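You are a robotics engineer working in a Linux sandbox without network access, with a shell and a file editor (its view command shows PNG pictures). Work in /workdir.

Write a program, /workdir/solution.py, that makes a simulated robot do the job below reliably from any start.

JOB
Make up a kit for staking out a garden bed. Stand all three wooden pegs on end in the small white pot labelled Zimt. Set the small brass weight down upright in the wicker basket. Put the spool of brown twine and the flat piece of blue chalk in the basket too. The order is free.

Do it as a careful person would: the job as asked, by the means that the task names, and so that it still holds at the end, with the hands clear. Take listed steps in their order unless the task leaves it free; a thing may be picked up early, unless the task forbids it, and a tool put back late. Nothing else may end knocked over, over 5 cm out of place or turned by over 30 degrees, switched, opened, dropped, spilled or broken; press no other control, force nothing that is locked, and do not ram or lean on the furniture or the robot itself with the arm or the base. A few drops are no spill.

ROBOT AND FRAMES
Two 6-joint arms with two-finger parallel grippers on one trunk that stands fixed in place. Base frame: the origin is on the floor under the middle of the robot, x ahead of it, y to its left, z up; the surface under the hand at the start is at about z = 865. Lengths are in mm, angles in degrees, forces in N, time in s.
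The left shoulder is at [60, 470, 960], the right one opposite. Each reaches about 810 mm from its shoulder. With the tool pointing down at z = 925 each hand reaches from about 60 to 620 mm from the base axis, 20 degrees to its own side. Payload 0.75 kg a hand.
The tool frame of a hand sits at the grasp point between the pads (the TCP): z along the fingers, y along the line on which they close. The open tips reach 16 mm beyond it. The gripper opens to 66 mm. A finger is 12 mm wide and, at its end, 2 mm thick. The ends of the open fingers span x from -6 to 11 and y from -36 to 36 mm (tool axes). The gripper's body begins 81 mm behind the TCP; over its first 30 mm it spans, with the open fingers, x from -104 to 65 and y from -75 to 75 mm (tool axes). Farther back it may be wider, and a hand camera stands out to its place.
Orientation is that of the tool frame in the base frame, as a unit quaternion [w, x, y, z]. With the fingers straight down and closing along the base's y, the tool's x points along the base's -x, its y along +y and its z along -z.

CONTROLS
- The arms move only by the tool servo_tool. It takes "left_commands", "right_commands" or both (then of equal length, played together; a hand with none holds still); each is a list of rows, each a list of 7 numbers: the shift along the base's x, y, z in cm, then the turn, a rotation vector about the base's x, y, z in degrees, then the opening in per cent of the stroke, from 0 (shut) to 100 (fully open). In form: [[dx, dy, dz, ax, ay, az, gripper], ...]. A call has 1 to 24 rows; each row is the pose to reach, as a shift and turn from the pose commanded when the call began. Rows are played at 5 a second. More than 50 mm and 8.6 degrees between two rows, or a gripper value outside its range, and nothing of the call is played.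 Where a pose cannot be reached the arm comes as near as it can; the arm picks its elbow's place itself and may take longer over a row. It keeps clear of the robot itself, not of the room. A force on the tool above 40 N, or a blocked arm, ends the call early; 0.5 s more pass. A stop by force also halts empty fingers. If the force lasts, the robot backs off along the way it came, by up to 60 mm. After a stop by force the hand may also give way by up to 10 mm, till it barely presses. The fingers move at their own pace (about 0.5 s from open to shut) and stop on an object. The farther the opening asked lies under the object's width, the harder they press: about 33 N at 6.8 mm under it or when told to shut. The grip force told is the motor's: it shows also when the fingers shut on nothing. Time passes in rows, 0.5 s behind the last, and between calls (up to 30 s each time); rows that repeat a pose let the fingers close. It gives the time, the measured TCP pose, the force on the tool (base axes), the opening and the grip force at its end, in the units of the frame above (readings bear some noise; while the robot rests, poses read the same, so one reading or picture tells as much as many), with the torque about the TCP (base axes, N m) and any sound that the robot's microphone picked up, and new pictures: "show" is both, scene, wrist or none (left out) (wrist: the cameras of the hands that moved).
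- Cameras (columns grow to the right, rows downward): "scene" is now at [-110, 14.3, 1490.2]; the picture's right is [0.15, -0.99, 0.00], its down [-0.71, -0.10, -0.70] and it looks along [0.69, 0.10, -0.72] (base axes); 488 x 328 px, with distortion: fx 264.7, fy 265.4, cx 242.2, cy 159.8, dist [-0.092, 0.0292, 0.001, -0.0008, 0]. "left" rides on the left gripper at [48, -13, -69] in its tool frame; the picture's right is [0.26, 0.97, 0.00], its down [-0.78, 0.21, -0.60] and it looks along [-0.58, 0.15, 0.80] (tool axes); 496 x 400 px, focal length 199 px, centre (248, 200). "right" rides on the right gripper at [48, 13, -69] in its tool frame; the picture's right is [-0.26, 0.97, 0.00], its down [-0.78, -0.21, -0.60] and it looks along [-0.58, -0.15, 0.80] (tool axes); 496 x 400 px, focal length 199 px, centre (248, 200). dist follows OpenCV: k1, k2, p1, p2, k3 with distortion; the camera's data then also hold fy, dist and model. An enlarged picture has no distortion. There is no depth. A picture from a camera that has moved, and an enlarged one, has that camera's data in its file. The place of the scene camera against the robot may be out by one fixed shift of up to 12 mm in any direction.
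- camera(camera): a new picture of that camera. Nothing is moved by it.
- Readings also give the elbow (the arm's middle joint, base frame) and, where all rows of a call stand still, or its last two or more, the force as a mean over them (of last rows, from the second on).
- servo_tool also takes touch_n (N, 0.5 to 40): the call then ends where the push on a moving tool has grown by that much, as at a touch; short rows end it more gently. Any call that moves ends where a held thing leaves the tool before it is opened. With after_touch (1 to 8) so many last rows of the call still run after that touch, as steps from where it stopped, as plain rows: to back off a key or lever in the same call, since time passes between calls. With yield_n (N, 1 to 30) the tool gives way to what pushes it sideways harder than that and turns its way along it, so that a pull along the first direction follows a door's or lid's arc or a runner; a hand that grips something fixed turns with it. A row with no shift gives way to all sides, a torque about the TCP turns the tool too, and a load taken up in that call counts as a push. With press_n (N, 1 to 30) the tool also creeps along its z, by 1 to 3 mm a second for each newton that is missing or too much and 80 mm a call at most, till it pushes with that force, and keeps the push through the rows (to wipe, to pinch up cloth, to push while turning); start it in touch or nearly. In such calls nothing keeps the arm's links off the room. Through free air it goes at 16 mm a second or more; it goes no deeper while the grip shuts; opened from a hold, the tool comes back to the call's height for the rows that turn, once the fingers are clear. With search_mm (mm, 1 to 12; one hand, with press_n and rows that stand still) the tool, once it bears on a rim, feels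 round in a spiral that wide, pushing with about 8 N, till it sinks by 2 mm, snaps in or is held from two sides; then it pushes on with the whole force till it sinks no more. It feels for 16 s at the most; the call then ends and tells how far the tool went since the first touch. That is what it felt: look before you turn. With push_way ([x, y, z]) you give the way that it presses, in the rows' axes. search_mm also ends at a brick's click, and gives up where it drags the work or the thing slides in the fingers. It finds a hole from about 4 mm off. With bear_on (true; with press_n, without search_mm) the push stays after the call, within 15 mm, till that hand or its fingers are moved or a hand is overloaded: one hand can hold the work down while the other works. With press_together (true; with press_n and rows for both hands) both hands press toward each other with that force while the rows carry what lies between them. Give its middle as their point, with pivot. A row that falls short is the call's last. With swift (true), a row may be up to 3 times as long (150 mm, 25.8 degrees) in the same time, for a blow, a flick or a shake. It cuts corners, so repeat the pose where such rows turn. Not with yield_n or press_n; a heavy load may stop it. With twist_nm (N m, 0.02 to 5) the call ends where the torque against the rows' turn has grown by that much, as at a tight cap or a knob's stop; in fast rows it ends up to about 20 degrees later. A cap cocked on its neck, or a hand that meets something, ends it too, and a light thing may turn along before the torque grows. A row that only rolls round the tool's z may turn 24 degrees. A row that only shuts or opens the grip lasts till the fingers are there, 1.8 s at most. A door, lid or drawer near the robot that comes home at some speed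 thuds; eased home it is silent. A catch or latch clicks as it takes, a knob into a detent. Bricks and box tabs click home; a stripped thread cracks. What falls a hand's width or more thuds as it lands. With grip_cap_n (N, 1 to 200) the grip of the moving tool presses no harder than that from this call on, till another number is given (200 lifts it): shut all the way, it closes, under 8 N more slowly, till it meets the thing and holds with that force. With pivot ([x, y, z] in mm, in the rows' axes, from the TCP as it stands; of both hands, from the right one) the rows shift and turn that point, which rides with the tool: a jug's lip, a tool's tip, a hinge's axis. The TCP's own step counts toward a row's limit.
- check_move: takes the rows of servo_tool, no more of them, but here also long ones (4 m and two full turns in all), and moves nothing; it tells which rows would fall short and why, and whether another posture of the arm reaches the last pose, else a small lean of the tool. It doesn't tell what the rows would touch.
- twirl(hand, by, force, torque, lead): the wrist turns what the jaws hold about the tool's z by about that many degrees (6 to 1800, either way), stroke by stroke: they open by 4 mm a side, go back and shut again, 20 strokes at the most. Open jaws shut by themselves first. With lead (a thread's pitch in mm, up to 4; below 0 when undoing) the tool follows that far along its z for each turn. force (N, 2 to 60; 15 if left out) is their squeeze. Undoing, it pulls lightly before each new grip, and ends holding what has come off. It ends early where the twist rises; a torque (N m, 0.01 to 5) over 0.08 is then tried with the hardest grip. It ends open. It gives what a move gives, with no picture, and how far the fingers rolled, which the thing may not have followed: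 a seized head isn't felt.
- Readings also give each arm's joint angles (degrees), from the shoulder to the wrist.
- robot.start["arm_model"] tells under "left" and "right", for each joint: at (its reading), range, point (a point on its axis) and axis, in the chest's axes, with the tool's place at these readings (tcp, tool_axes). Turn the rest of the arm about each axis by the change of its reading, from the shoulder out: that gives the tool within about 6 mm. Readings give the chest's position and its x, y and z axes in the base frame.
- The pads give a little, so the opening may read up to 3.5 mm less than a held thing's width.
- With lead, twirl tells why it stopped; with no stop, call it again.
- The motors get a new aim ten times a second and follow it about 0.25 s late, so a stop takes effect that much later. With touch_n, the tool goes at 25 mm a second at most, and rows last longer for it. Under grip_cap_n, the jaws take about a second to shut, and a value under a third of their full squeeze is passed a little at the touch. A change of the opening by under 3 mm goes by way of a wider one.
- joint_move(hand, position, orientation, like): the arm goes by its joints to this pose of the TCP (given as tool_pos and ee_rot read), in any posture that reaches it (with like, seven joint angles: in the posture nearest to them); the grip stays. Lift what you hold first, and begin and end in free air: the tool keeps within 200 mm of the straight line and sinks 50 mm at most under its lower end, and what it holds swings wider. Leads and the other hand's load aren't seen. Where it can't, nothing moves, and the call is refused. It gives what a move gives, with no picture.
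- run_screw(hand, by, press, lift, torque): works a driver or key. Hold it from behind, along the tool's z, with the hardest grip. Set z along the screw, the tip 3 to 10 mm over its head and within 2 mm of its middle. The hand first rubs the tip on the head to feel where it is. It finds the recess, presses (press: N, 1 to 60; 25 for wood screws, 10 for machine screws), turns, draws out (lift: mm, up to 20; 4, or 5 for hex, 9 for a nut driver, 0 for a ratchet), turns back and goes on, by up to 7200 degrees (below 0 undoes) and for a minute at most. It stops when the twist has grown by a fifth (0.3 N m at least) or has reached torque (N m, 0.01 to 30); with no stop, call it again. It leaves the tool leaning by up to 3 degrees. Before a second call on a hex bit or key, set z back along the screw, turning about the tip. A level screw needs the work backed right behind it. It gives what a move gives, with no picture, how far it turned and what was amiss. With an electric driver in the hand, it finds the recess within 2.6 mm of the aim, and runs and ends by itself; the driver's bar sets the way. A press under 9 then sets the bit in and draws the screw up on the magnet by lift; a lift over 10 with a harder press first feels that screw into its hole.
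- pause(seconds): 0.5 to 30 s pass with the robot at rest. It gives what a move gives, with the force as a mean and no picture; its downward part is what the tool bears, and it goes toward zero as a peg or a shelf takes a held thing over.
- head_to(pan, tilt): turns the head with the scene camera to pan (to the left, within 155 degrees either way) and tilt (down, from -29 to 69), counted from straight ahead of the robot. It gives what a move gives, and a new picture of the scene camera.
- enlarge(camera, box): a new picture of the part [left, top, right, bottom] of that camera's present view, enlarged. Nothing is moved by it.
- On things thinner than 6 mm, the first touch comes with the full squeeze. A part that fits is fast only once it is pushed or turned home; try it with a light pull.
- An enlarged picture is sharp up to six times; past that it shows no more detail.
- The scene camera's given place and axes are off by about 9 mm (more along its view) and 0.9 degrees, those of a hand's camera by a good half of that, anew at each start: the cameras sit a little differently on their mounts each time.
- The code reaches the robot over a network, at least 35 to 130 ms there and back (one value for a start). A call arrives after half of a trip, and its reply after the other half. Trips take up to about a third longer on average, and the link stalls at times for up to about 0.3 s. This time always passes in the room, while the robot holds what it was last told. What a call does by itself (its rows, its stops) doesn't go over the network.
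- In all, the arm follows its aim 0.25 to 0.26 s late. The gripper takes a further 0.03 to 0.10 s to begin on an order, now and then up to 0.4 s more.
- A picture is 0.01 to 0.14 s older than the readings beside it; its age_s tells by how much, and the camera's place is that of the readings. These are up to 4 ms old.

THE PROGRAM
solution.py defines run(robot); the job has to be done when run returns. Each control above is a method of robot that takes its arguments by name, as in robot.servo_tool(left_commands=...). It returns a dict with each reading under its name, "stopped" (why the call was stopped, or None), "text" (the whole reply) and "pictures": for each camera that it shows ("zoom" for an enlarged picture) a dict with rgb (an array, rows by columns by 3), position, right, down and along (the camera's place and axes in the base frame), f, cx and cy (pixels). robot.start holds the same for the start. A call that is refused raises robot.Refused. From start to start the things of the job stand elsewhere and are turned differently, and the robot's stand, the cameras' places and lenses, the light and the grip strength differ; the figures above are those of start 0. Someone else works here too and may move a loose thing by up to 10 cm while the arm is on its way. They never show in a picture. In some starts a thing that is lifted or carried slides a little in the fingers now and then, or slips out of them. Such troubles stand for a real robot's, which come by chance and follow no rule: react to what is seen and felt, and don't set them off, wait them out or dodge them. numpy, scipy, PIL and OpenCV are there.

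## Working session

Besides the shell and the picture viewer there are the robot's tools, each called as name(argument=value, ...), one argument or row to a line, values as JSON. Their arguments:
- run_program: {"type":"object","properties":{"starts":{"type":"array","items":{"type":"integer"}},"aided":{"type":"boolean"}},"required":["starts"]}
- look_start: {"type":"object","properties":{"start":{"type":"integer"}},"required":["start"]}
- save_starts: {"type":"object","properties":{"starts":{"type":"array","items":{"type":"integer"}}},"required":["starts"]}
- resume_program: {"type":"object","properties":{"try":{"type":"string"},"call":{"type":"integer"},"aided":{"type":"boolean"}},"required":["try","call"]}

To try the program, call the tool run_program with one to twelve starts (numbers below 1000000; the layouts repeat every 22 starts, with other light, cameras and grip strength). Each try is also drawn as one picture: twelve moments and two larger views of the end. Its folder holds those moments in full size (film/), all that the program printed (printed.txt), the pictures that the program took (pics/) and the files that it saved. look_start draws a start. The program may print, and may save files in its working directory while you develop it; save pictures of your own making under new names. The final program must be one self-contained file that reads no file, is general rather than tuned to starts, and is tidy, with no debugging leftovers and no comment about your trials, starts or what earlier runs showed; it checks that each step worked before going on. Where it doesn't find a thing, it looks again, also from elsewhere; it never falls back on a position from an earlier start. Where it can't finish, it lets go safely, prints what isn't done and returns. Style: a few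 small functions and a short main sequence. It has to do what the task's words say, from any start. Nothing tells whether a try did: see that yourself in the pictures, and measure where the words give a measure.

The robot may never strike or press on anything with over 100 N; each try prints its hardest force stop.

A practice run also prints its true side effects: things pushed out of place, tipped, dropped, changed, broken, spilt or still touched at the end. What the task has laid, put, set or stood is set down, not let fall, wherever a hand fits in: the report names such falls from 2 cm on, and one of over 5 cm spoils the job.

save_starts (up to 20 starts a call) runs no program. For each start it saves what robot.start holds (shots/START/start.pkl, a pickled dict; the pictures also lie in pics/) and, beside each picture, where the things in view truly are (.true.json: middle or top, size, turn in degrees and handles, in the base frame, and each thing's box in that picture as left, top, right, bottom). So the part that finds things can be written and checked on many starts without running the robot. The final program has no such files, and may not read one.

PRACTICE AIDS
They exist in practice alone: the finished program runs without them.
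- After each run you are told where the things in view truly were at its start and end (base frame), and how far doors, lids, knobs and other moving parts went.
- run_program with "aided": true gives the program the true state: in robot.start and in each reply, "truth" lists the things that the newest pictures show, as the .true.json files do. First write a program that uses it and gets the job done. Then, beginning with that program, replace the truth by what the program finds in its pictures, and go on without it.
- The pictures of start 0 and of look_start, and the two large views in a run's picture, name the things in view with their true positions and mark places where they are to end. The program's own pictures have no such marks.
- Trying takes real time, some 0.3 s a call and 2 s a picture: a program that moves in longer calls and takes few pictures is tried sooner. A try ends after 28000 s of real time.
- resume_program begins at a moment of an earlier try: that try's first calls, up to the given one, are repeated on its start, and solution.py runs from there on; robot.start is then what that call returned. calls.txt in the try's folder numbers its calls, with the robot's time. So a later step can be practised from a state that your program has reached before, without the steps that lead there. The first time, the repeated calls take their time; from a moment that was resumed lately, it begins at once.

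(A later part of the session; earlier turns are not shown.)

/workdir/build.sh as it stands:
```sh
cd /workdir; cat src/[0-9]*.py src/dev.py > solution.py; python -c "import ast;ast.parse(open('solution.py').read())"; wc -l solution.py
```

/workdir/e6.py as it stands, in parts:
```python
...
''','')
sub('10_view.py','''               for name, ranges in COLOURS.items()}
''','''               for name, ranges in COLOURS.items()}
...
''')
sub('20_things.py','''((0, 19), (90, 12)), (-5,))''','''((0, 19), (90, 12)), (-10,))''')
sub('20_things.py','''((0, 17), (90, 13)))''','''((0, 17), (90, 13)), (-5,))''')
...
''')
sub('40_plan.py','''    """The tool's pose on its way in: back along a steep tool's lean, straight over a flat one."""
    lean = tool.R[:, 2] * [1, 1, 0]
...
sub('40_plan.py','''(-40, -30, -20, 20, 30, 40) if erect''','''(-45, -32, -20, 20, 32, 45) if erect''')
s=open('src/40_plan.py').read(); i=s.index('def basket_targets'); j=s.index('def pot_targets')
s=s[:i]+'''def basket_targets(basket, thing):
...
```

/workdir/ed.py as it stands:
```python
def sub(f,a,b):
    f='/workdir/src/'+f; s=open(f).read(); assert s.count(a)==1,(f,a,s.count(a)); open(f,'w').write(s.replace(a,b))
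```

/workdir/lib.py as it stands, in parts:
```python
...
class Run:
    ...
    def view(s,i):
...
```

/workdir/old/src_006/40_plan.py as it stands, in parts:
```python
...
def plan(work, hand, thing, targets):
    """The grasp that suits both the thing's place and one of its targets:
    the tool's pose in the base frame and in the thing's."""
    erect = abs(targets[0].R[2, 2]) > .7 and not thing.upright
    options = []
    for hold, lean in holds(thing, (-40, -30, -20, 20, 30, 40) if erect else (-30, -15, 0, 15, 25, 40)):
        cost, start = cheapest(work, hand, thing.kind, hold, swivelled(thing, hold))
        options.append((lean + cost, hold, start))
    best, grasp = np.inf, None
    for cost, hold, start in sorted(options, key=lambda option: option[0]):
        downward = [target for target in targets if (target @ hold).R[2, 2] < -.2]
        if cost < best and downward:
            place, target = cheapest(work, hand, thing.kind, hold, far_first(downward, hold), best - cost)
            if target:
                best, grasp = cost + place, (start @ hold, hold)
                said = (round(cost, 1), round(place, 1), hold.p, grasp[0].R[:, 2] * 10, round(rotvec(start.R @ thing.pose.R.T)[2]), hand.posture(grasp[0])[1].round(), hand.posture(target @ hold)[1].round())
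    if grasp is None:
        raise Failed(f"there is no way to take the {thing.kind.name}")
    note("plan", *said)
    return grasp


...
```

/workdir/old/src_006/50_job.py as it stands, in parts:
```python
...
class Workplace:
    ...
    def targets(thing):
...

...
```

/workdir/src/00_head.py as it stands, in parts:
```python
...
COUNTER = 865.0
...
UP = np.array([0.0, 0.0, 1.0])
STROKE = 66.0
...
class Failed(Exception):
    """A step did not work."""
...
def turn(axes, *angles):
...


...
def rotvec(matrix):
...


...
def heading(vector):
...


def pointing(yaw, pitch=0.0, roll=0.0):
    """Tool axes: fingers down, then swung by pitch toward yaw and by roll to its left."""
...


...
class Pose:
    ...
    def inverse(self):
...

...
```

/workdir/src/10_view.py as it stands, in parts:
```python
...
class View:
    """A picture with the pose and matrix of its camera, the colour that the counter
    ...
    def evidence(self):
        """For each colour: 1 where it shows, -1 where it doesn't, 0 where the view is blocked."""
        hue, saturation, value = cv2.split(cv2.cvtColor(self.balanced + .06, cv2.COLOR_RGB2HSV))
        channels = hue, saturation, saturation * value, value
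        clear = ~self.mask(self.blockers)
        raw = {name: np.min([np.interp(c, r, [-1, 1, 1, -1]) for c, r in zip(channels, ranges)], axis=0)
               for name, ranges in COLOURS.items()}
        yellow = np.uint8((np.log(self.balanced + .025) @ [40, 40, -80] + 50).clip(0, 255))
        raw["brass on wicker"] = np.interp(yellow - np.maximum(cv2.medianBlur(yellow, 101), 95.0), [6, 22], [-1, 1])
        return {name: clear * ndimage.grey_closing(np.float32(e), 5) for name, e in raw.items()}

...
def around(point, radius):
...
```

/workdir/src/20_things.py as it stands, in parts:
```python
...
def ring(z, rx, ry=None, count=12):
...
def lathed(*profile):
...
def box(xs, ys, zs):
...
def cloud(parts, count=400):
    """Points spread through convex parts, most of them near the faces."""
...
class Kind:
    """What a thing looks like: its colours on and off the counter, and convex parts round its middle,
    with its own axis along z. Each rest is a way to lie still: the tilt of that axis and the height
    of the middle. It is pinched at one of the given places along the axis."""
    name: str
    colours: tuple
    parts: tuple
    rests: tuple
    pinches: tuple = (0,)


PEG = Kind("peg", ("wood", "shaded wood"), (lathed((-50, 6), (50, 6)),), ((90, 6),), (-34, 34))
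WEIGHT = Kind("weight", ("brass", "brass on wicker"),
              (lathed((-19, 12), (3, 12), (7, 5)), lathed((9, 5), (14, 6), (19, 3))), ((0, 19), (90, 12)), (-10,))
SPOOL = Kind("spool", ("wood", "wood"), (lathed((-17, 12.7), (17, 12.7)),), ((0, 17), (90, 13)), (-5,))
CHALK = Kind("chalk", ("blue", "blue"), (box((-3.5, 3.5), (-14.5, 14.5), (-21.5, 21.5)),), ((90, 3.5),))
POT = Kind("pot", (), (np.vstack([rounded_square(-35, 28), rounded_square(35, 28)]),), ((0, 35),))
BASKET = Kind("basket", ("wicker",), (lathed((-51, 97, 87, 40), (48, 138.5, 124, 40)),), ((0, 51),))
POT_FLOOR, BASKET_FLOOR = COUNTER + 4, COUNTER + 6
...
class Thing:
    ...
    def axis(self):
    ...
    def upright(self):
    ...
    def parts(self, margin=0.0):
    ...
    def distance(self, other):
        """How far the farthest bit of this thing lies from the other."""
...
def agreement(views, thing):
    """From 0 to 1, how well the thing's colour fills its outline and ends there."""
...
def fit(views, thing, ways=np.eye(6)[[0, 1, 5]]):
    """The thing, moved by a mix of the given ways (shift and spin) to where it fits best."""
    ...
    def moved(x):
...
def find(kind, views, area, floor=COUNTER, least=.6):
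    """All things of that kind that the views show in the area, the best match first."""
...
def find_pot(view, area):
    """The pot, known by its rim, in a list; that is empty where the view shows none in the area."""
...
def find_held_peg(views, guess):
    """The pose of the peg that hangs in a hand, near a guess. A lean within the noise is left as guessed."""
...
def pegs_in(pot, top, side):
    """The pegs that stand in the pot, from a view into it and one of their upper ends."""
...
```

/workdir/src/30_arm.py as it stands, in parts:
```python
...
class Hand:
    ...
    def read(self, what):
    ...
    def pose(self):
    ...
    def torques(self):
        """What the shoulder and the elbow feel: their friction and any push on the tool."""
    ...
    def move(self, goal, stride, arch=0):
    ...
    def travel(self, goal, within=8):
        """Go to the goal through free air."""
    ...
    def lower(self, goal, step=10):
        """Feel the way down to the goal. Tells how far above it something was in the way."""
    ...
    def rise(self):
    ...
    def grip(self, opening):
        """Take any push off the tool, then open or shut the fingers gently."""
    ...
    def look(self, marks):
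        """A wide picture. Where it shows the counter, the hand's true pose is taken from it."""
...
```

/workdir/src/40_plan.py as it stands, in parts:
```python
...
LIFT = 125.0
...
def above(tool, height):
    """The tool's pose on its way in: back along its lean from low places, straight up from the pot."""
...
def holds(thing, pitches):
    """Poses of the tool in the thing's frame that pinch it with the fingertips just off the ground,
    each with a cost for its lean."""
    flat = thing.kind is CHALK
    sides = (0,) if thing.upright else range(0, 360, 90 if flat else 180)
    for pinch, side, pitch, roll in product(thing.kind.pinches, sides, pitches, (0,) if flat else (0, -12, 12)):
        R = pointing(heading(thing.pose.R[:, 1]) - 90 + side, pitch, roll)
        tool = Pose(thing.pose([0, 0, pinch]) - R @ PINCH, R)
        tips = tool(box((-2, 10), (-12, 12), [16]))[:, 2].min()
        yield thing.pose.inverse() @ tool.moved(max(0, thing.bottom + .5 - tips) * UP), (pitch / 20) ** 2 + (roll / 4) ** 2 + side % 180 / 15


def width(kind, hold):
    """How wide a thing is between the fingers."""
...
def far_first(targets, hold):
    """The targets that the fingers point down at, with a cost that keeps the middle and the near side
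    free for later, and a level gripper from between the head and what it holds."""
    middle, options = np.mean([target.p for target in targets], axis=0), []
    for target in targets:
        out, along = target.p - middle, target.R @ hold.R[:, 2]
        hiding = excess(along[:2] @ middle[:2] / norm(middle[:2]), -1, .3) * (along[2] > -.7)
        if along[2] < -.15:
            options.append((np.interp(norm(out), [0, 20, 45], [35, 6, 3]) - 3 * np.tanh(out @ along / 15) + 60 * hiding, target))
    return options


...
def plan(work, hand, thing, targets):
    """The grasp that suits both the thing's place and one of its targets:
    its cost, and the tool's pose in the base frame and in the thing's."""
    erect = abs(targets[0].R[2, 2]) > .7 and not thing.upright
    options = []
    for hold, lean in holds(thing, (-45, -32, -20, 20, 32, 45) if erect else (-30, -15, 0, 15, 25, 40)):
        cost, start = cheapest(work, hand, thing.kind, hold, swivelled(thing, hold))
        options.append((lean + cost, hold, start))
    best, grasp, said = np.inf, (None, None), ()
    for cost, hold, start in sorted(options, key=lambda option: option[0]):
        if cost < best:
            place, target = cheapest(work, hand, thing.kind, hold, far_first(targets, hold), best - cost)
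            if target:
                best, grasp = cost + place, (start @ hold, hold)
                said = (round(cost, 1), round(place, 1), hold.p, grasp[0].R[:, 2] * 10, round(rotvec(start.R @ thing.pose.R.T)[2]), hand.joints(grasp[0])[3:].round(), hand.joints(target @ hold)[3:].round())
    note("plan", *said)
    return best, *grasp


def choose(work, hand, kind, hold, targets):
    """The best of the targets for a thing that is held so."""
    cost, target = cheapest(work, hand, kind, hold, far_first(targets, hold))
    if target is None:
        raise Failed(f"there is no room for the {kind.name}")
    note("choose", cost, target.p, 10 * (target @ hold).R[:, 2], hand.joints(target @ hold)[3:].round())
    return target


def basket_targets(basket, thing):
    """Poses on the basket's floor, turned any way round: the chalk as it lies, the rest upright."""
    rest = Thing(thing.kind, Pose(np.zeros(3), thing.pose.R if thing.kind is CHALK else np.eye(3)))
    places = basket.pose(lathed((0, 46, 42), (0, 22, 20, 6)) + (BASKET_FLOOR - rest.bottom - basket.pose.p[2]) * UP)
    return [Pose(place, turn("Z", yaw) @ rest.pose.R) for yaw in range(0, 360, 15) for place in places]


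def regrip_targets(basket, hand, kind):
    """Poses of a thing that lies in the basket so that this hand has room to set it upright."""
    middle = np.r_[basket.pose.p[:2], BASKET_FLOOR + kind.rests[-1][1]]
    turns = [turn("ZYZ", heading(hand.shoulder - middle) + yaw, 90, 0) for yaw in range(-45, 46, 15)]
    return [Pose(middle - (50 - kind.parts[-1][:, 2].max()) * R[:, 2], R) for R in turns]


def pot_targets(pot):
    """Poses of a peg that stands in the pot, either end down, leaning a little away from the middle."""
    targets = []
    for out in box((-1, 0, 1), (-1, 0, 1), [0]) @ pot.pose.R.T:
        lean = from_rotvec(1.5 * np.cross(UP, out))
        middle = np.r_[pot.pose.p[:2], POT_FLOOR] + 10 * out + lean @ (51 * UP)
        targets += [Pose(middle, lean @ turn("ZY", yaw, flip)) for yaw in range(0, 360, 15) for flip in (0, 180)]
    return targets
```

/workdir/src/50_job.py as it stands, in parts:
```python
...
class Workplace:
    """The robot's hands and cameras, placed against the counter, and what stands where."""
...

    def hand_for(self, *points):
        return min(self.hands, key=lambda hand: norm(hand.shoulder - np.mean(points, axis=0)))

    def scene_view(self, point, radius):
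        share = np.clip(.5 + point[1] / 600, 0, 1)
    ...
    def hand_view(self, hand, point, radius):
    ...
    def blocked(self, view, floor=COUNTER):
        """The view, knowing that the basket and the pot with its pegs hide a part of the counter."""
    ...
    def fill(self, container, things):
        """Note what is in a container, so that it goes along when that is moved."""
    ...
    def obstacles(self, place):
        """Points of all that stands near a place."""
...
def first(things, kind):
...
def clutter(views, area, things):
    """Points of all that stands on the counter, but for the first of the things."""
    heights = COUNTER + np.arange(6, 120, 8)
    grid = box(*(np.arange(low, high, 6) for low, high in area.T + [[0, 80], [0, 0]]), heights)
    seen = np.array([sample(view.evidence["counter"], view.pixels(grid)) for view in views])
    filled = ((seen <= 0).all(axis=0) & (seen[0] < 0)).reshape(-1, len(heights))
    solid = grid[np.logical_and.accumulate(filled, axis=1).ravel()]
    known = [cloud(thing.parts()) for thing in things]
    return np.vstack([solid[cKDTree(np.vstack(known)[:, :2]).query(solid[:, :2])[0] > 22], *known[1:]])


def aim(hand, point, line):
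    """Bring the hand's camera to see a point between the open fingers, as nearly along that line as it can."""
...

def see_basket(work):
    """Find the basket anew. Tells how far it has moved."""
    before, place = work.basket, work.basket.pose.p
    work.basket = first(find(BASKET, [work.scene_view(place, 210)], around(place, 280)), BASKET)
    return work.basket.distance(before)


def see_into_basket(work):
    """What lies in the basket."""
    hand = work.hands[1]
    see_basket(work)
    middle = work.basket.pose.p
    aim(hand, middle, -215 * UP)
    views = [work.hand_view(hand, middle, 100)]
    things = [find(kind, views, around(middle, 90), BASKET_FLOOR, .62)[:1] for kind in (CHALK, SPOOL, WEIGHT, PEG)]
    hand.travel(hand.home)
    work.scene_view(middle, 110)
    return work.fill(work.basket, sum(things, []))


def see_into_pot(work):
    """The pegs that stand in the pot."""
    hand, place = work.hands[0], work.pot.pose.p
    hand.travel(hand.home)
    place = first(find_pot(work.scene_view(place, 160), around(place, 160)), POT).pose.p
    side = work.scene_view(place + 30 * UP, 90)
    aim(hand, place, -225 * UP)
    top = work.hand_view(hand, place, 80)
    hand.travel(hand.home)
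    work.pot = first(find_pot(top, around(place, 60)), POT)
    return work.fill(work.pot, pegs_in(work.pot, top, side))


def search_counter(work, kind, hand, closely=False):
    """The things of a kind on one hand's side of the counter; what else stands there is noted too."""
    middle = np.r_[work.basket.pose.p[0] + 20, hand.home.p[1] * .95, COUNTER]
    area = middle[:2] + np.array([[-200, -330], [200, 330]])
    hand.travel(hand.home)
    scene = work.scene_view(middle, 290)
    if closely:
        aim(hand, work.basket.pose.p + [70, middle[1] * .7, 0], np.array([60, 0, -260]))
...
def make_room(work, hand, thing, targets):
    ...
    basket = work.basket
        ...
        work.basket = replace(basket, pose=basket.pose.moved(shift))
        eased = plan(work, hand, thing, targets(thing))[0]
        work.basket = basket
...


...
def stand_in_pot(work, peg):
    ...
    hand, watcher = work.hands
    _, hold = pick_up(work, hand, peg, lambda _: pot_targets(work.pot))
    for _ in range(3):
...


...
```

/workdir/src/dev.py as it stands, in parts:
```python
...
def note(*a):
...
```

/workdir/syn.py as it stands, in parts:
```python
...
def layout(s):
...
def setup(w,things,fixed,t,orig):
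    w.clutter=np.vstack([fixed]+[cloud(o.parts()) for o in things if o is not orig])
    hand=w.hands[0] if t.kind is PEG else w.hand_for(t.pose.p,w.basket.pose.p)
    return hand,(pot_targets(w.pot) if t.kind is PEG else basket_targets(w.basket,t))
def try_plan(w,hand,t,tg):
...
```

View /workdir/v/m.png

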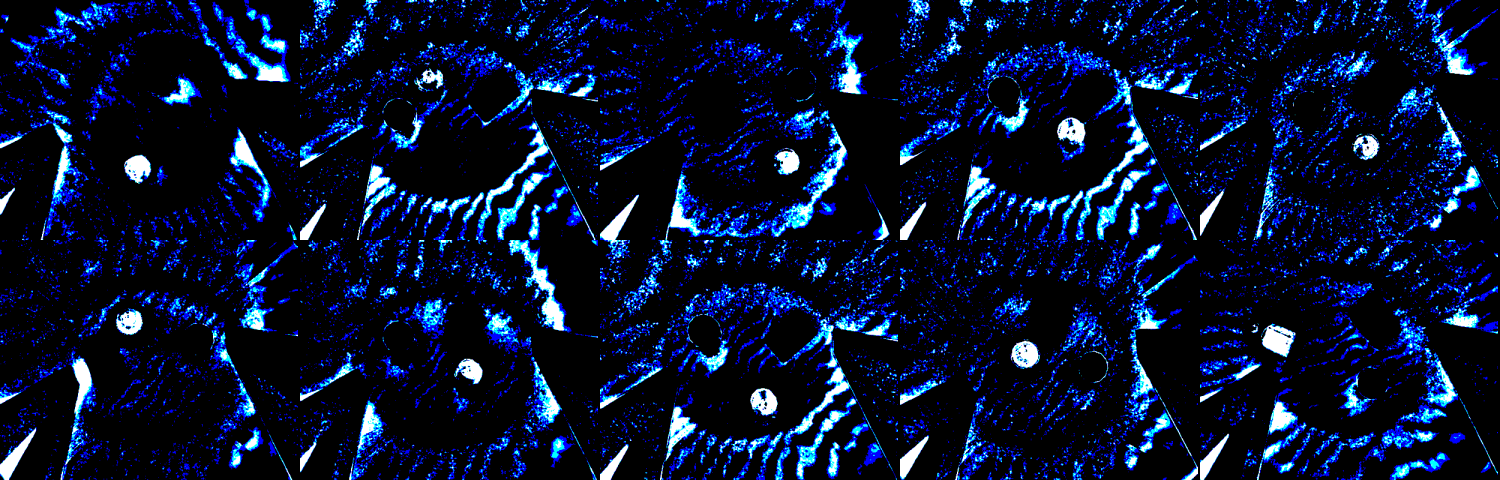

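```bash
cd /workdir && cat > e7.py <<'E'
from ed import sub
sub('10_view.py','[6, 22], [-1, 1]','[16, 38], [-1, 1]')
sub('20_things.py','((90, 6),), (-34, 34))','((90, 6),), (-34, 0, 34))')
s=open('src/40_plan.py').read(); i=s.index('def regrip_targets'); j=s.index('def pot_targets')
s=s[:i]+'''def counter_targets(work, hand, rest, spread):
    """Poses on the most open spot before a hand; a tilted axis points within spread of its shoulder."""
    spots = box(work.back_row - np.arange(150, 230, 25), hand.home.p[1] * np.arange(.8, 1.3, .1), [COUNTER + rest[1]])
    spot = max(spots, key=lambda spot: norm((work.obstacles(spot) - spot)[:, :2], axis=1).min(initial=200))
    return [Pose(spot, turn("ZY", heading(hand.shoulder - spot) + yaw, rest[0])) for yaw in range(-spread, spread + 1, 15)]


'''+s[j:]
open('src/40_plan.py','w').write(s)

s=open('src/50_job.py').read(); i=s.index('def see_basket')
s=s[:i]+'''def see_basket(work):
    """Find the basket anew. Tells how far it has moved."""
    place = work.basket.pose.p
    work.basket = first(find(BASKET, [work.scene_view(place, 210)], around(place, 280)), BASKET)
    return work.basket.pose.p - place


def see_into_basket(work):
    """What lies in the basket."""
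    see_basket(work)
    hand, middle, things = work.hands[1], work.basket.pose.p, []
    aim(hand, middle, -215 * UP)
    views = [work.hand_view(hand, middle, 100)]
    hand.travel(hand.home)
    for kind in (WEIGHT, SPOOL, CHALK, PEG):
        found = find(kind, views, around(middle, 90), BASKET_FLOOR, .55)
        things += [thing for thing in found if norm(thing.pose.p - middle) < 93][:1]
    return work.fill(work.basket, things)


def see_into_pot(work):
    """The pegs that stand in the pot, the newest first."""
    hand, place = work.hands[0], work.pot.pose.p
    hand.travel(hand.home)
    place = first(find_pot(work.scene_view(place, 160), around(place, 160)), POT).pose.p
    side = work.scene_view(place + 30 * UP, 90)
    aim(hand, place, -225 * UP)
    top = work.hand_view(hand, place, 80)
    hand.travel(hand.home)
    work.pot = first(find_pot(top, around(place, 60)), POT)
    known = cKDTree(work.pot.pose.p + work.contents[POT])
    return work.fill(work.pot, sorted(pegs_in(work.pot, top, side), key=lambda peg: -known.query(peg.parts()[0])[0].sum()))


def search_counter(work, kind, hand, spot=None):
    """The things of a kind on one hand's side of the counter, seen from its home or from over a spot.
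    What else stands there is noted too."""
    middle = np.r_[work.basket.pose.p[0] + 20, hand.home.p[1] * .95, COUNTER]
    area = middle[:2] + np.array([[-200, -330], [200, 330]])
    hand.travel(hand.home)
    scene = work.scene_view(middle, 290)
    if spot is not None:
        aim(hand, spot, np.array([60, 0, -305]))
    views = [work.blocked(view) for view in (scene, hand.look(work.marks))]
    hand.travel(hand.home)
    things = find(kind, views, area)
    work.clutter = clutter(views, area, things)
    if things and spot is None and agreement(views[1:], things[0]) < .5:
        return search_counter(work, kind, hand, things[0].pose.p)
    return things


def search(work, kind):
    """Things of that kind: on their usual side, else in the basket, else anywhere on the counter."""
    hands = work.hands[::1 if kind is PEG else -1]
    things = search_counter(work, kind, hands[0])
    if not things:
        inside = see_into_basket(work)
        things = [thing for thing in inside if thing.kind is kind]
        work.fill(work.basket, [thing for thing in inside if thing.kind is not kind])
    for hand in hands:
        things = things or search_counter(work, kind, hand, work.basket.pose.p + [80, hand.home.p[1] * .6, -45])
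    return things


# ---------------------------------------------------------------- taking things

def slide_basket(work, shift):
    """Draw the basket along the counter, with shut fingers from within."""
    withdraw(work)
    see_basket(work)
    way = shift / norm(shift)
    wall = max(work.basket.pose(ring(12, 102, 90, 72)), key=lambda point: point @ way)
    hand, inside = work.hand_for(wall - 400 * way), Pose(wall - 25 * way, pointing(heading(way), 25))
    hand.grip(1)
    hand.travel(above(inside, 80))
    hand.look(work.marks)
    if hand.lower(inside, 20) < 8:
        hand.move(inside.moved(25 * way + shift), 4)
        hand.move(inside, 8)
    withdraw(work)
    work.basket_shift += see_basket(work)
    note("slid", shift, work.basket_shift)


def make_room(work, hand, thing, targets):
    """Slide the basket aside if its rim keeps the hand from the thing."""
    basket = work.basket
    way = (basket.pose.p - thing.pose.p) * [1, 1, 0]
    if thing.bottom < COUNTER + 2 and norm(way) < 180 and norm(work.basket_shift) < 20:
        way[0] = min(way[0], max(0, work.back_row - 135 - basket.pose.p[0]) * abs(way[1]) / 42)
        shift = 42 * way / norm(way)
        work.basket = replace(basket, pose=basket.pose.moved(shift))
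        eased = plan(work, hand, thing, targets(thing))[0]
        work.basket = basket
        if plan(work, hand, thing, targets(thing))[0] > eased + 30:
            slide_basket(work, shift)


def restore_basket(work):
    if norm(work.basket_shift) > 20:
        slide_basket(work, -work.basket_shift)


def follow(grasp, thing, seen):
    """The grasp, carried along from where the thing was thought to be to where it is seen."""
    spin = 0 if thing.upright else (heading(seen.axis) - heading(thing.axis) + 90) % 180 - 90
    return Pose(seen.pose.p, turn("Z", spin)) @ grasp.moved(-thing.pose.p)


def approach(work, hand, thing, targets):
    """Bring the open hand close over the thing, looking on the way. Gives the grasp and the hold."""
    kind, floor, hand.opening = thing.kind, round(thing.bottom), STROKE
    for _ in range(4):
        _, grasp, hold = plan(work, hand, thing, targets)
        if grasp is None:
            raise Failed(f"there is no way to take the {kind.name}")
        hand.travel(above(grasp, LIFT))
        views = [work.blocked(hand.look(work.marks), floor)]
        if kind is PEG and thing.upright:
            return grasp, hold
        before, thing = thing, min(find(kind, views, around(thing.pose.p, 100), floor, .5), key=thing.distance, default=None)
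        if thing is None or thing.distance(before) > 35:
            break
        if thing.distance(before) < 9:
            hand.lower(above(follow(grasp, before, thing), 40), 90)
            views = [work.blocked(hand.look(work.marks), floor)]
            seen = fit(views, thing)
            note("near", seen.pose.p, seen.distance(thing), agreement(views, seen))
            if seen.distance(thing) < 7 and agreement(views, seen) > .45:
                return follow(grasp, before, seen), hold
            hand.rise()
    raise Failed(f"the {kind.name} is not where it was seen")


def pick_up(work, hand, thing, targets):
    """Take the thing so that it can go to one of the targets, and lift it. Gives the tool's pose in its frame."""
    grasp, hold = approach(work, hand, thing, targets)
    hand.opening = width(thing.kind, hold) + 16
    short = hand.lower(grasp)
    note("at grasp", short, hand.pose.p - grasp.p, rotvec(hand.pose.R @ grasp.R.T))
    if short > 5:
        raise Failed(f"the fingers do not get round the {thing.kind.name}")
    hand.grip(0)
    if abs(hand.read("grip_width") + 1 - width(thing.kind, hold)) > 5:
        let_go(hand)
        raise Failed(f"the {thing.kind.name} is not gripped well")
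    hand.origin = grasp
    hand.rise()
    return hold


def set_down(hand, goal):
    """Lower what the hand holds, gently at the last. Tells whether the way down was free."""
    free = hand.lower(above(goal, 10)) < 6
    if free:
        hand.lower(above(goal, -3), 4)
    note("set down", hand.pose.p - goal.p, rotvec(hand.pose.R @ goal.R.T), hand.torques())
    return free


def let_go(hand):
    hand.grip(hand.read("grip_width") + 12)
    hand.origin = None
    hand.rise()


def lay_on_counter(work, hand, goal):
    hand.travel(above(goal, LIFT))
    hand.look(work.marks)
    set_down(hand, goal)
    let_go(hand)


def fetch(work, thing, targets):
    """Take a thing for its targets; where no one grasp serves, it is first laid handily on the open counter.
    Gives the hand and the tool's pose in the thing's frame."""
    kind = thing.kind
    for _ in range(4):
        hand = work.hands[0] if kind is PEG else work.hand_for(thing.pose.p - work.basket.pose.p - [0, 90, 0])
        make_room(work, hand, thing, targets)
        best = direct = plan(work, hand, thing, targets(thing))[0], targets(thing)
        for detour, rest, spread in ((50, kind.rests[0], 180), (80, kind.rests[-1], 45), (110, kind.rests[-1], 180)):
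            if best[0] > detour + 20 and (thing.bottom > COUNTER + 2 or len(kind.rests) > 1 and not thing.upright):
                stops = counter_targets(work, hand, rest, spread)
                best = min(best, (detour + plan(work, hand, thing, stops)[0], stops), key=lambda route: route[0])
        hold = pick_up(work, hand, thing, best[1])
        if best is direct:
            return hand, hold
        lay_on_counter(work, hand, choose(work, hand, kind, hold, best[1]) @ hold)
        thing = first(search(work, kind), kind)
    raise Failed(f"the {kind.name} does not come to lie handily")


def withdraw(work):
    """Lay what a hand still holds back where it was, and bring both hands home."""
    for hand in work.hands[::-1]:
        hand.rise()
        if hand.holding and hand.origin:
            lay_on_counter(work, hand, hand.origin)
        hand.opening = STROKE
        hand.travel(hand.home)


# ---------------------------------------------------------------- the job

def see_held_peg(work, hand, watcher, hold):
    """Find the pot and the peg that hangs over it. Gives the tool's pose in the peg's frame."""
    place = work.pot.pose.p
    aim(watcher, place + 90 * UP, np.array([60, 215, -185]))
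    views = [work.hand_view(watcher, place + 85 * UP, 130), work.scene_view(place + 85 * UP, 150)]
    work.pot = first(find_pot(views[0], around(place, 150)) or find_pot(views[1], around(place, 150)), POT)
    if len(work.contents[POT]):
        views = [replace(view, blockers=(*view.blockers, work.pot.pose.p + work.contents[POT])) for view in views]
    return find_held_peg(views, Thing(PEG, hand.pose @ hold.inverse())).inverse() @ hand.pose


def stand_in_pot(work, peg):
    """Take the peg by one end, turn it upright and lower it into the pot while the other hand watches."""
    (hand, hold), watcher = fetch(work, peg, lambda _: pot_targets(work.pot)), work.hands[1]
    for _ in range(4):
        target, place = choose(work, hand, PEG, hold, pot_targets(work.pot)), work.pot.pose.p
        hand.travel(above(target @ hold, 145))
        for heights in ((125,), (110, 84), (70,)):
            hold = see_held_peg(work, hand, watcher, hold)
            if norm(work.pot.pose.p - place) > 7:
                break
            if heights[0] == 125:
                hand.travel(above(target @ hold, 125), 4)
            elif any(hand.lower(above(target @ hold, height)) > 5 for height in heights):
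                break
        else:
            if set_down(hand, target @ hold) and find_pot(work.hand_view(watcher, place, 90), around(place, 48)):
                let_go(hand)
                work.pegs_stood += 1
                return watcher.travel(watcher.home)
        work.clutter = np.vstack([work.clutter, cloud(Thing(PEG, target).parts())])
        hand.rise()
    raise Failed("the peg does not get down into the pot")


def stand_pegs(work):
    """Stand pegs in the pot till three are in it. One that has fallen in is lifted and set down anew."""
    while True:
        inside = see_into_pot(work)
        if work.hands[0].origin and len(inside) > work.pegs_stood:
            pegs = inside[:1]
            work.fill(work.pot, inside[1:])
        else:
            pegs = search(work, PEG) if min(len(inside), work.pegs_stood) < 3 else []
        if not pegs and max(len(inside), work.pegs_stood) >= 3:
            return restore_basket(work)
        stand_in_pot(work, first(pegs, PEG))


def put_in_basket(work, thing):
    """Carry the thing over the basket and set it down on the floor of that."""
    kind = thing.kind
    hand, hold = fetch(work, thing, lambda _: basket_targets(work.basket, kind))
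    for _ in range(4):
        target = choose(work, hand, kind, hold, basket_targets(work.basket, kind))
        hand.travel(above(target @ hold, LIFT))
        hand.look(work.marks)
        if norm(see_basket(work)) < 12:
            if set_down(hand, target @ hold):
                return let_go(hand)
            work.clutter = np.vstack([work.clutter, cloud(Thing(kind, target).parts())])
            hand.rise()
    raise Failed(f"the {kind.name} does not get down into the basket")


def pack(work, kind):
    put_in_basket(work, first(search(work, kind), kind))
    restore_basket(work)
    if kind in missing_from_basket(work):
        note(f"CHECK the {kind.name} is not in the basket as it should be")


def missing_from_basket(work):
    inside = [thing.kind for thing in see_into_basket(work) if thing.kind is CHALK or thing.upright]
    return [kind for kind in (WEIGHT, SPOOL, CHALK) if kind not in inside]


def attempt(work, name, step, *arguments):
    """Do a step, beginning it again after each mishap. Tells whether it got done."""
    for _ in range(7):
        try:
            withdraw(work)
            step(work, *arguments)
            return True
        except (Failed, work.robot.Refused) as trouble:
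            print(f"{name}: {trouble}"[:100])
            note("FAILED", trouble)
    print(f"Not done: {name}")
    return False


def run(robot):
    work = Workplace(robot)
    if attempt(work, "finding the pot and the basket", Workplace.calibrate):
        attempt(work, "standing the pegs in the pot", stand_pegs)
        for kind in (WEIGHT, SPOOL, CHALK):
            attempt(work, f"putting the {kind.name} in the basket", pack, kind)
    attempt(work, "clearing the hands", withdraw)
'''
s=s.replace("targets(thing)","targets()").replace("lambda _: ","lambda: ")
s=s.replace('''    known = [cloud(thing.parts()) for thing in things]
    return np.vstack([solid[cKDTree(np.vstack(known)[:, :2]).query(solid[:, :2])[0] > 22], *known[1:]])''','''    known = [cloud(thing.parts()) for thing in things]
    apart = cKDTree(np.reshape(known, (-1, 3))[:, :2]).query(solid[:, :2])[0] > 22
    return np.vstack([solid[apart], *known[1:]])''')
s=s.replace('''    def hand_for(self, *points):
        return min(self.hands, key=lambda hand: norm(hand.shoulder - np.mean(points, axis=0)))

''','')
s=s.replace("work.hand_for(wall - 400 * way)","work.hands[int(way[1] > 0)]")
s=s.replace("work.hands[0] if kind is PEG else work.hand_for(thing.pose.p - work.basket.pose.p - [0, 90, 0])","work.hands[0 if kind is PEG or thing.pose.p[1] > work.basket.pose.p[1] + 90 else 1]")
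open('src/50_job.py','w').write(s)
sub('40_plan.py','''def basket_targets(basket, thing):
    """Poses on the basket's floor, turned any way round: the chalk as it lies, the rest upright."""
    rest = Thing(thing.kind, Pose(np.zeros(3), thing.pose.R if thing.kind is CHALK else np.eye(3)))
    places = basket.pose(lathed((0, 46, 42), (0, 22, 20, 6)) + (BASKET_FLOOR - rest.bottom - basket.pose.p[2]) * UP)
    return [Pose(place, turn("Z", yaw) @ rest.pose.R) for yaw in range(0, 360, 15) for place in places]
''','''def basket_targets(basket, kind):
    """Poses of a thing in its first rest on the basket's floor, turned any way round."""
    tilt, height = kind.rests[0]
    places = basket.pose(lathed((0, 46, 42), (0, 22, 20, 6)) + (BASKET_FLOOR + height - basket.pose.p[2]) * UP)
    return [Pose(place, turn("ZY", yaw, tilt)) for yaw in range(0, 360, 15) for place in places]
''')
sub('40_plan.py','''(np.interp(norm(out), [0, 20, 45], [35, 6, 3]) - 3 * np.tanh(out @ along / 15) + 60 * hiding, target))''','''(np.interp(norm(out), [0, 19, 45], [35, 6, 3]) * (spread > 0) - 3 * np.tanh(out @ along / 15) + 60 * hiding, target))''')
sub('40_plan.py','''    middle, options = np.mean([target.p for target in targets], axis=0), []
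''','''    places, options = [target.p for target in targets], []
    middle, spread = np.mean(places, axis=0), np.ptp(places, axis=0).max()
''')
E
python e7.py; sed -i 's/w.hand_for(t.pose.p,w.basket.pose.p)/w.hands[1]/; s/basket_targets(w.basket,t)/basket_targets(w.basket,t.kind)/' syn.py
cat > t34.py <<'E'
from lib import *
import lib; lib.ECHO=False
for name,rgb,p,R,K,g,b,W,B in pickle.load(open('bk.pkl','rb')):
    h=View(rgb,Pose(p,R),K,g,b); m=np.array(B['centre'])
    f=[t for t in find(WEIGHT,[h],around(m,90),BASKET_FLOOR,.3) if norm(t.pose.p-m)<93]
    print(name,W['tilt'],[((t.pose.p-W['centre'])[:2].round().tolist(),int(t.upright),round(agreement([h],t),2)) for t in f[:3]])
E
cat > t35.py <<'E'
from syn import *
import sys
rng=np.random.default_rng(int(sys.argv[1]))
for kind,floor in ((WEIGHT,BASKET_FLOOR),(PEG,BASKET_FLOOR),(WEIGHT,COUNTER)):
  for n in range(6):
    s=int(rng.integers(8)); w,things,fixed=layout(s); w.clutter=np.vstack([fixed]+[cloud(o.parts()) for o in things if o.kind is not kind])
    h=w.hands[kind is WEIGHT]
    while True:
        t=Thing(kind,Pose(np.r_[w.basket.pose.p[:2]+rng.uniform(-75,75,2)*(1.5 if floor==COUNTER else 1)+[0,-200*(floor==COUNTER)],floor+kind.rests[-1][1]],turn('ZY',rng.uniform(0,360),90)))
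        if (norm((np.vstack(t.parts())-w.basket.pose.p)[:,:2],axis=1).max()<82) if floor>COUNTER else cKDTree(w.obstacles(t.pose.p)).query(np.vstack(t.parts()))[0].min()>5: break
    out=[kind.name,floor,s,(t.pose.p-w.basket.pose.p)[:2].round(),round(heading(t.axis))]
    for _ in range(4):
        tg=pot_targets(w.pot) if kind is PEG else basket_targets(w.basket,kind)
        best=direct=plan(w,h,t,tg)[0],tg,0
        for detour, rest, spread in ((50, kind.rests[0], 180), (80, kind.rests[-1], 45), (110, kind.rests[-1], 180)):
            if best[0] > detour + 20 and (t.bottom > COUNTER + 2 or len(kind.rests) > 1 and not t.upright):
                stops = counter_targets(w,h, rest, spread)
                best = min(best, (detour + plan(w,h,t, stops)[0], stops,detour), key=lambda route: route[0])
        out.append((best[2],round(best[0]-best[2],0)))
        if best is direct: break
        t=Thing(kind,choose(w,h,kind,plan(w,h,t,best[1])[2],best[1]))
    print(*out,flush=True)
E
(python t35.py 0 > o0 & python t35.py 1 > o1; wait; cat o0 o1|sort); python t34.py
```

```text
peg 871.0 1 [ 43. -13.] -96 (0, 59.0)
peg 871.0 2 [ -0. -11.] -137 (0, 76.0)
peg 871.0 2 [-24.   7.] 71 (50, 27.0) (0, 22.0)
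peg 871.0 2 [-24. -16.] -40 (50, 32.0) (0, 22.0)
peg 871.0 3 [ -4. -34.] 3 (50, 30.0) (0, 21.0)
peg 871.0 4 [ 11. -27.] -146 (50, 30.0) (0, 21.0)
peg 871.0 5 [ 6. -9.] -25 (50, 10.0) (0, 21.0)
peg 871.0 5 [22. 33.] -59 (50, 15.0) (0, 21.0)
peg 871.0 5 [34.  6.] 100 (50, 14.0) (0, 21.0)
peg 871.0 5 [48. -3.] 84 (50, 20.0) (0, 21.0)
peg 871.0 7 [ 4. -6.] 22 (50, 78.0) (0, 22.0)
peg 871.0 7 [-50. -19.] 114 (50, 84.0) (0, 22.0)
weight 865.0 0 [  70. -186.] 104 (0, inf)
weight 865.0 0 [  77. -297.] 124 (80, 8.0) (80, 8.0) (80, 8.0) (80, 8.0)
weight 865.0 1 [ -10. -181.] -58 (80, 12.0) (80, 8.0) (80, 8.0) (80, 8.0)
weight 865.0 1 [ -48. -181.] -161 (80, 15.0) (80, 8.0) (80, 8.0) (80, 8.0)
weight 865.0 1 [ 105. -186.] 93 (80, 17.0) (80, 8.0) (80, 8.0) (80, 8.0)
weight 865.0 3 [ -58. -113.] 81 (0, inf)
weight 865.0 5 [  49. -309.] -87 (80, 8.0) (80, 8.0) (80, 8.0) (80, 8.0)
weight 865.0 5 [ -30. -212.] 132 (80, 18.0) (80, 8.0) (80, 8.0) (80, 8.0)
weight 865.0 5 [ -88. -267.] 102 (80, 28.0) (80, 8.0) (80, 8.0) (80, 8.0)
weight 865.0 6 [ -28. -218.] -121 (80, 24.0) (80, 8.0) (80, 8.0) (80, 8.0)
weight 865.0 6 [ -58. -255.] 26 (80, 8.0) (80, 8.0) (80, 8.0) (80, 8.0)
weight 865.0 7 [ -54. -141.] -109 (80, 25.0) (80, 8.0) (80, 8.0) (80, 8.0)
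weight 871.0 1 [-2. 58.] -24 (80, 40.0) (80, 8.0) (80, 8.0) (80, 8.0)
weight 871.0 3 [-28. -12.] -62 (80, 13.0) (80, 8.0) (80, 8.0) (80, 8.0)
weight 871.0 3 [-33.  -2.] -7 (80, 29.0) (80, 8.0) (80, 8.0) (80, 8.0)
weight 871.0 3 [-44. -36.] -90 (80, 28.0) (80, 8.0) (80, 8.0) (80, 8.0)
weight 871.0 3 [22. 17.] 138 (80, 27.0) (80, 8.0) (80, 8.0) (80, 8.0)
weight 871.0 3 [23. 28.] 140 (80, 29.0) (80, 8.0) (80, 8.0) (80, 8.0)
weight 871.0 4 [-14.   7.] 10 (80, 28.0) (80, 8.0) (80, 8.0) (80, 8.0)
weight 871.0 5 [54.  6.] 108 (80, 36.0) (80, 8.0) (80, 8.0) (80, 8.0)
weight 871.0 6 [  6. -26.] -76 (80, 11.0) (80, 8.0) (80, 8.0) (80, 8.0)
weight 871.0 6 [-30.  -7.] 48 (80, 26.0) (80, 8.0) (80, 8.0) (80, 8.0)
weight 871.0 6 [34.  7.] -23 (80, 23.0) (80, 8.0) (80, 8.0) (80, 8.0)
weight 871.0 7 [33.  4.] 112 (80, 23.0) (80, 17.0) (80, 8.0) (80, 8.0)
007_start1 0 [([-3.0, -2.0], 1, 0.82), ([70.0, -33.0], 1, 0.3)]
007_start12 0 [([-1.0, -0.0], 1, 0.39)]
008_start0 0 [([4.0, 4.0], 1, 0.71)]
008_start12 0 [([-1.0, 2.0], 1, 0.82), ([-51.0, 15.0], 1, 0.34)]
008_start2 0 [([1.0, -4.0], 1, 0.68)]
008_start3 0 [([-1.0, 3.0], 1, 0.68), ([-55.0, -50.0], 1, 0.49)]
009_start11 0 [([-1.0, 5.0], 1, 0.67)]
009_start12 0 [([-0.0, 2.0], 1, 0.82), ([-41.0, 44.0], 1, 0.34)]
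009_start18 0 [([2.0, 1.0], 1, 0.84)]
009_start6 90 [([5.0, -1.0], 1, 0.87)]
```

```bash
cd /workdir && cat > e8.py <<'E'
from ed import sub
sub('20_things.py','(90, 12)), (-10,))','(90, 12)), (-10, -3))')
sub('40_plan.py','''    """Poses on the most open spot before a hand; a tilted axis points within spread of its shoulder."""''','''    """Poses on the most open spot before a hand: nearly upright, or lying within spread of the way to its shoulder."""''')
sub('40_plan.py','''    return [Pose(spot, turn("ZY", heading(hand.shoulder - spot) + yaw, rest[0])) for yaw in range(-spread, spread + 1, 15)]
''','''    return [Pose(spot, turn("ZY", heading(hand.shoulder - spot) + yaw, tilt))
            for yaw in range(-spread, spread + 1, 15) for tilt in ((90,) if rest[0] else (-14, 14))]
''')
sub('40_plan.py','(-45, -32, -20, 20, 32, 45) if erect','(-40, -30, -20, 20, 30, 40) if erect')
sub('40_plan.py','''    for pinch, side, pitch, roll in product(thing.kind.pinches, sides,''','''    pinches = thing.kind.pinches[:1] if thing.upright else thing.kind.pinches
    for pinch, side, pitch, roll in product(pinches, sides,''')
sub('20_things.py','(-34, 0, 34))','(34, -34, 0))')
sub('20_things.py','''It is pinched at one of the given places along the axis."""''','''It is pinched at one of the given places along the axis, upright at the first."""''')
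sub('40_plan.py','''def choose(work''','''def route(work, hand, thing, targets):
    """The cost of bringing a thing to its targets, and where to take it first. Where no one grasp serves
    for a thing that has fallen over or into the basket, that is a stop on the open counter."""
    best, rests = (plan(work, hand, thing, targets)[0], targets), thing.kind.rests
    for detour, rest, spread in ((50, rests[0], 180), (80, rests[-1], 45), (110, rests[-1], 180)):
        if best[0] > detour + 20 and (thing.bottom > COUNTER + 2 or len(rests) > 1 and not thing.upright):
            stops = counter_targets(work, hand, rest, spread)
            best = min(best, (detour + plan(work, hand, thing, stops)[0], stops), key=lambda option: option[0])
    return best


def choose(work''')
sub('50_job.py','''        eased = plan(work, hand, thing, targets())[0]
        work.basket = basket
        if plan(work, hand, thing, targets())[0] > eased + 30:''','''        eased = route(work, hand, thing, targets())[0]
        work.basket = basket
        if route(work, hand, thing, targets())[0] > eased + 30:''')
s=open('src/50_job.py').read(); i=s.index('        best = direct = plan'); j=s.index('        thing = first(search(work, kind), kind)\n    raise')
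s=s[:i]+'''        _, stops = route(work, hand, thing, ends := targets())
        hold = pick_up(work, hand, thing, stops)
        if stops is ends:
            return hand, hold
        lay_on_counter(work, hand, choose(work, hand, kind, hold, stops) @ hold)
'''+s[j:]
s=s.replace('''    """Take a thing for its targets; where no one grasp serves, it is first laid handily on the open counter.
    Gives the hand and the tool's pose in the thing's frame."""''','''    """Get a thing into a hand so that it can go to its targets. Gives the hand and the hold."""''')
open('src/50_job.py','w').write(s)
sub('50_job.py','BASKET_FLOOR, .55)','BASKET_FLOOR, .35 if kind is WEIGHT else .55)')
sub('50_job.py','floor, .5), key','floor, .4), key')
sub('50_job.py','agreement(views, seen) > .45','agreement(views, seen) > .35')
E
python e8.py; python - <<'E'
s=open('t35.py').read(); i=s.index('        best=direct'); j=s.index('        t=Thing(kind,choose')
s=s[:i]+'''        best=route(w,h,t,tg); out.append(round(best[0],0))
        if best[1] is tg: break
'''+s[j:].replace("    print(*out","        if t.upright: t=Thing(kind,Pose(t.pose.p,np.eye(3)))\n    print(*out")
open('t35.py','w').write(s.replace("(PEG,BASKET_FLOOR),","(SPOOL,COUNTER),").replace("kind is WEIGHT]","kind is not PEG]").replace("range(6)","range(4)"))
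E
(python t35.py 0 > o0 & python t35.py 1 > o1; wait; cat o0 o1|sort); sh build.sh
```

```text
spool 865.0 1 [ -32. -184.] 116 99.0 17.0
spool 865.0 2 [   6. -209.] 22 102.0 16.0
spool 865.0 3 [ -49. -203.] -7 47.0
spool 865.0 3 [ 104. -149.] -165 117.0 23.0
spool 865.0 4 [ -61. -172.] 30 96.0 15.0
spool 865.0 5 [ -36. -224.] -40 102.0 17.0
spool 865.0 7 [  50. -194.] 112 118.0 15.0
spool 865.0 7 [ -86. -172.] -80 19.0
weight 865.0 0 [ -69. -294.] -52 182.0 23.0
weight 865.0 3 [  18. -245.] -118 37.0
weight 865.0 3 [  65. -259.] -44 24.0
weight 865.0 3 [  79. -179.] 94 98.0 42.0
weight 865.0 5 [  57. -279.] -65 17.0
weight 865.0 5 [  81. -115.] 170 151.0 16.0
weight 865.0 6 [  67. -261.] 19 95.0 10.0
weight 865.0 6 [ -99. -237.] 54 91.0 10.0
weight 871.0 3 [-28. -12.] -62 88.0 10.0
weight 871.0 3 [22. 17.] 138 88.0 10.0
weight 871.0 3 [23. 28.] 140 90.0 10.0
weight 871.0 4 [-14.   7.] 10 104.0 14.0
weight 871.0 5 [54.  6.] 108 113.0 16.0
weight 871.0 6 [  6. -26.] -76 91.0 14.0
weight 871.0 6 [-30.  -7.] 48 106.0 14.0
weight 871.0 6 [34.  7.] -23 103.0 14.0
1231 solution.py
```

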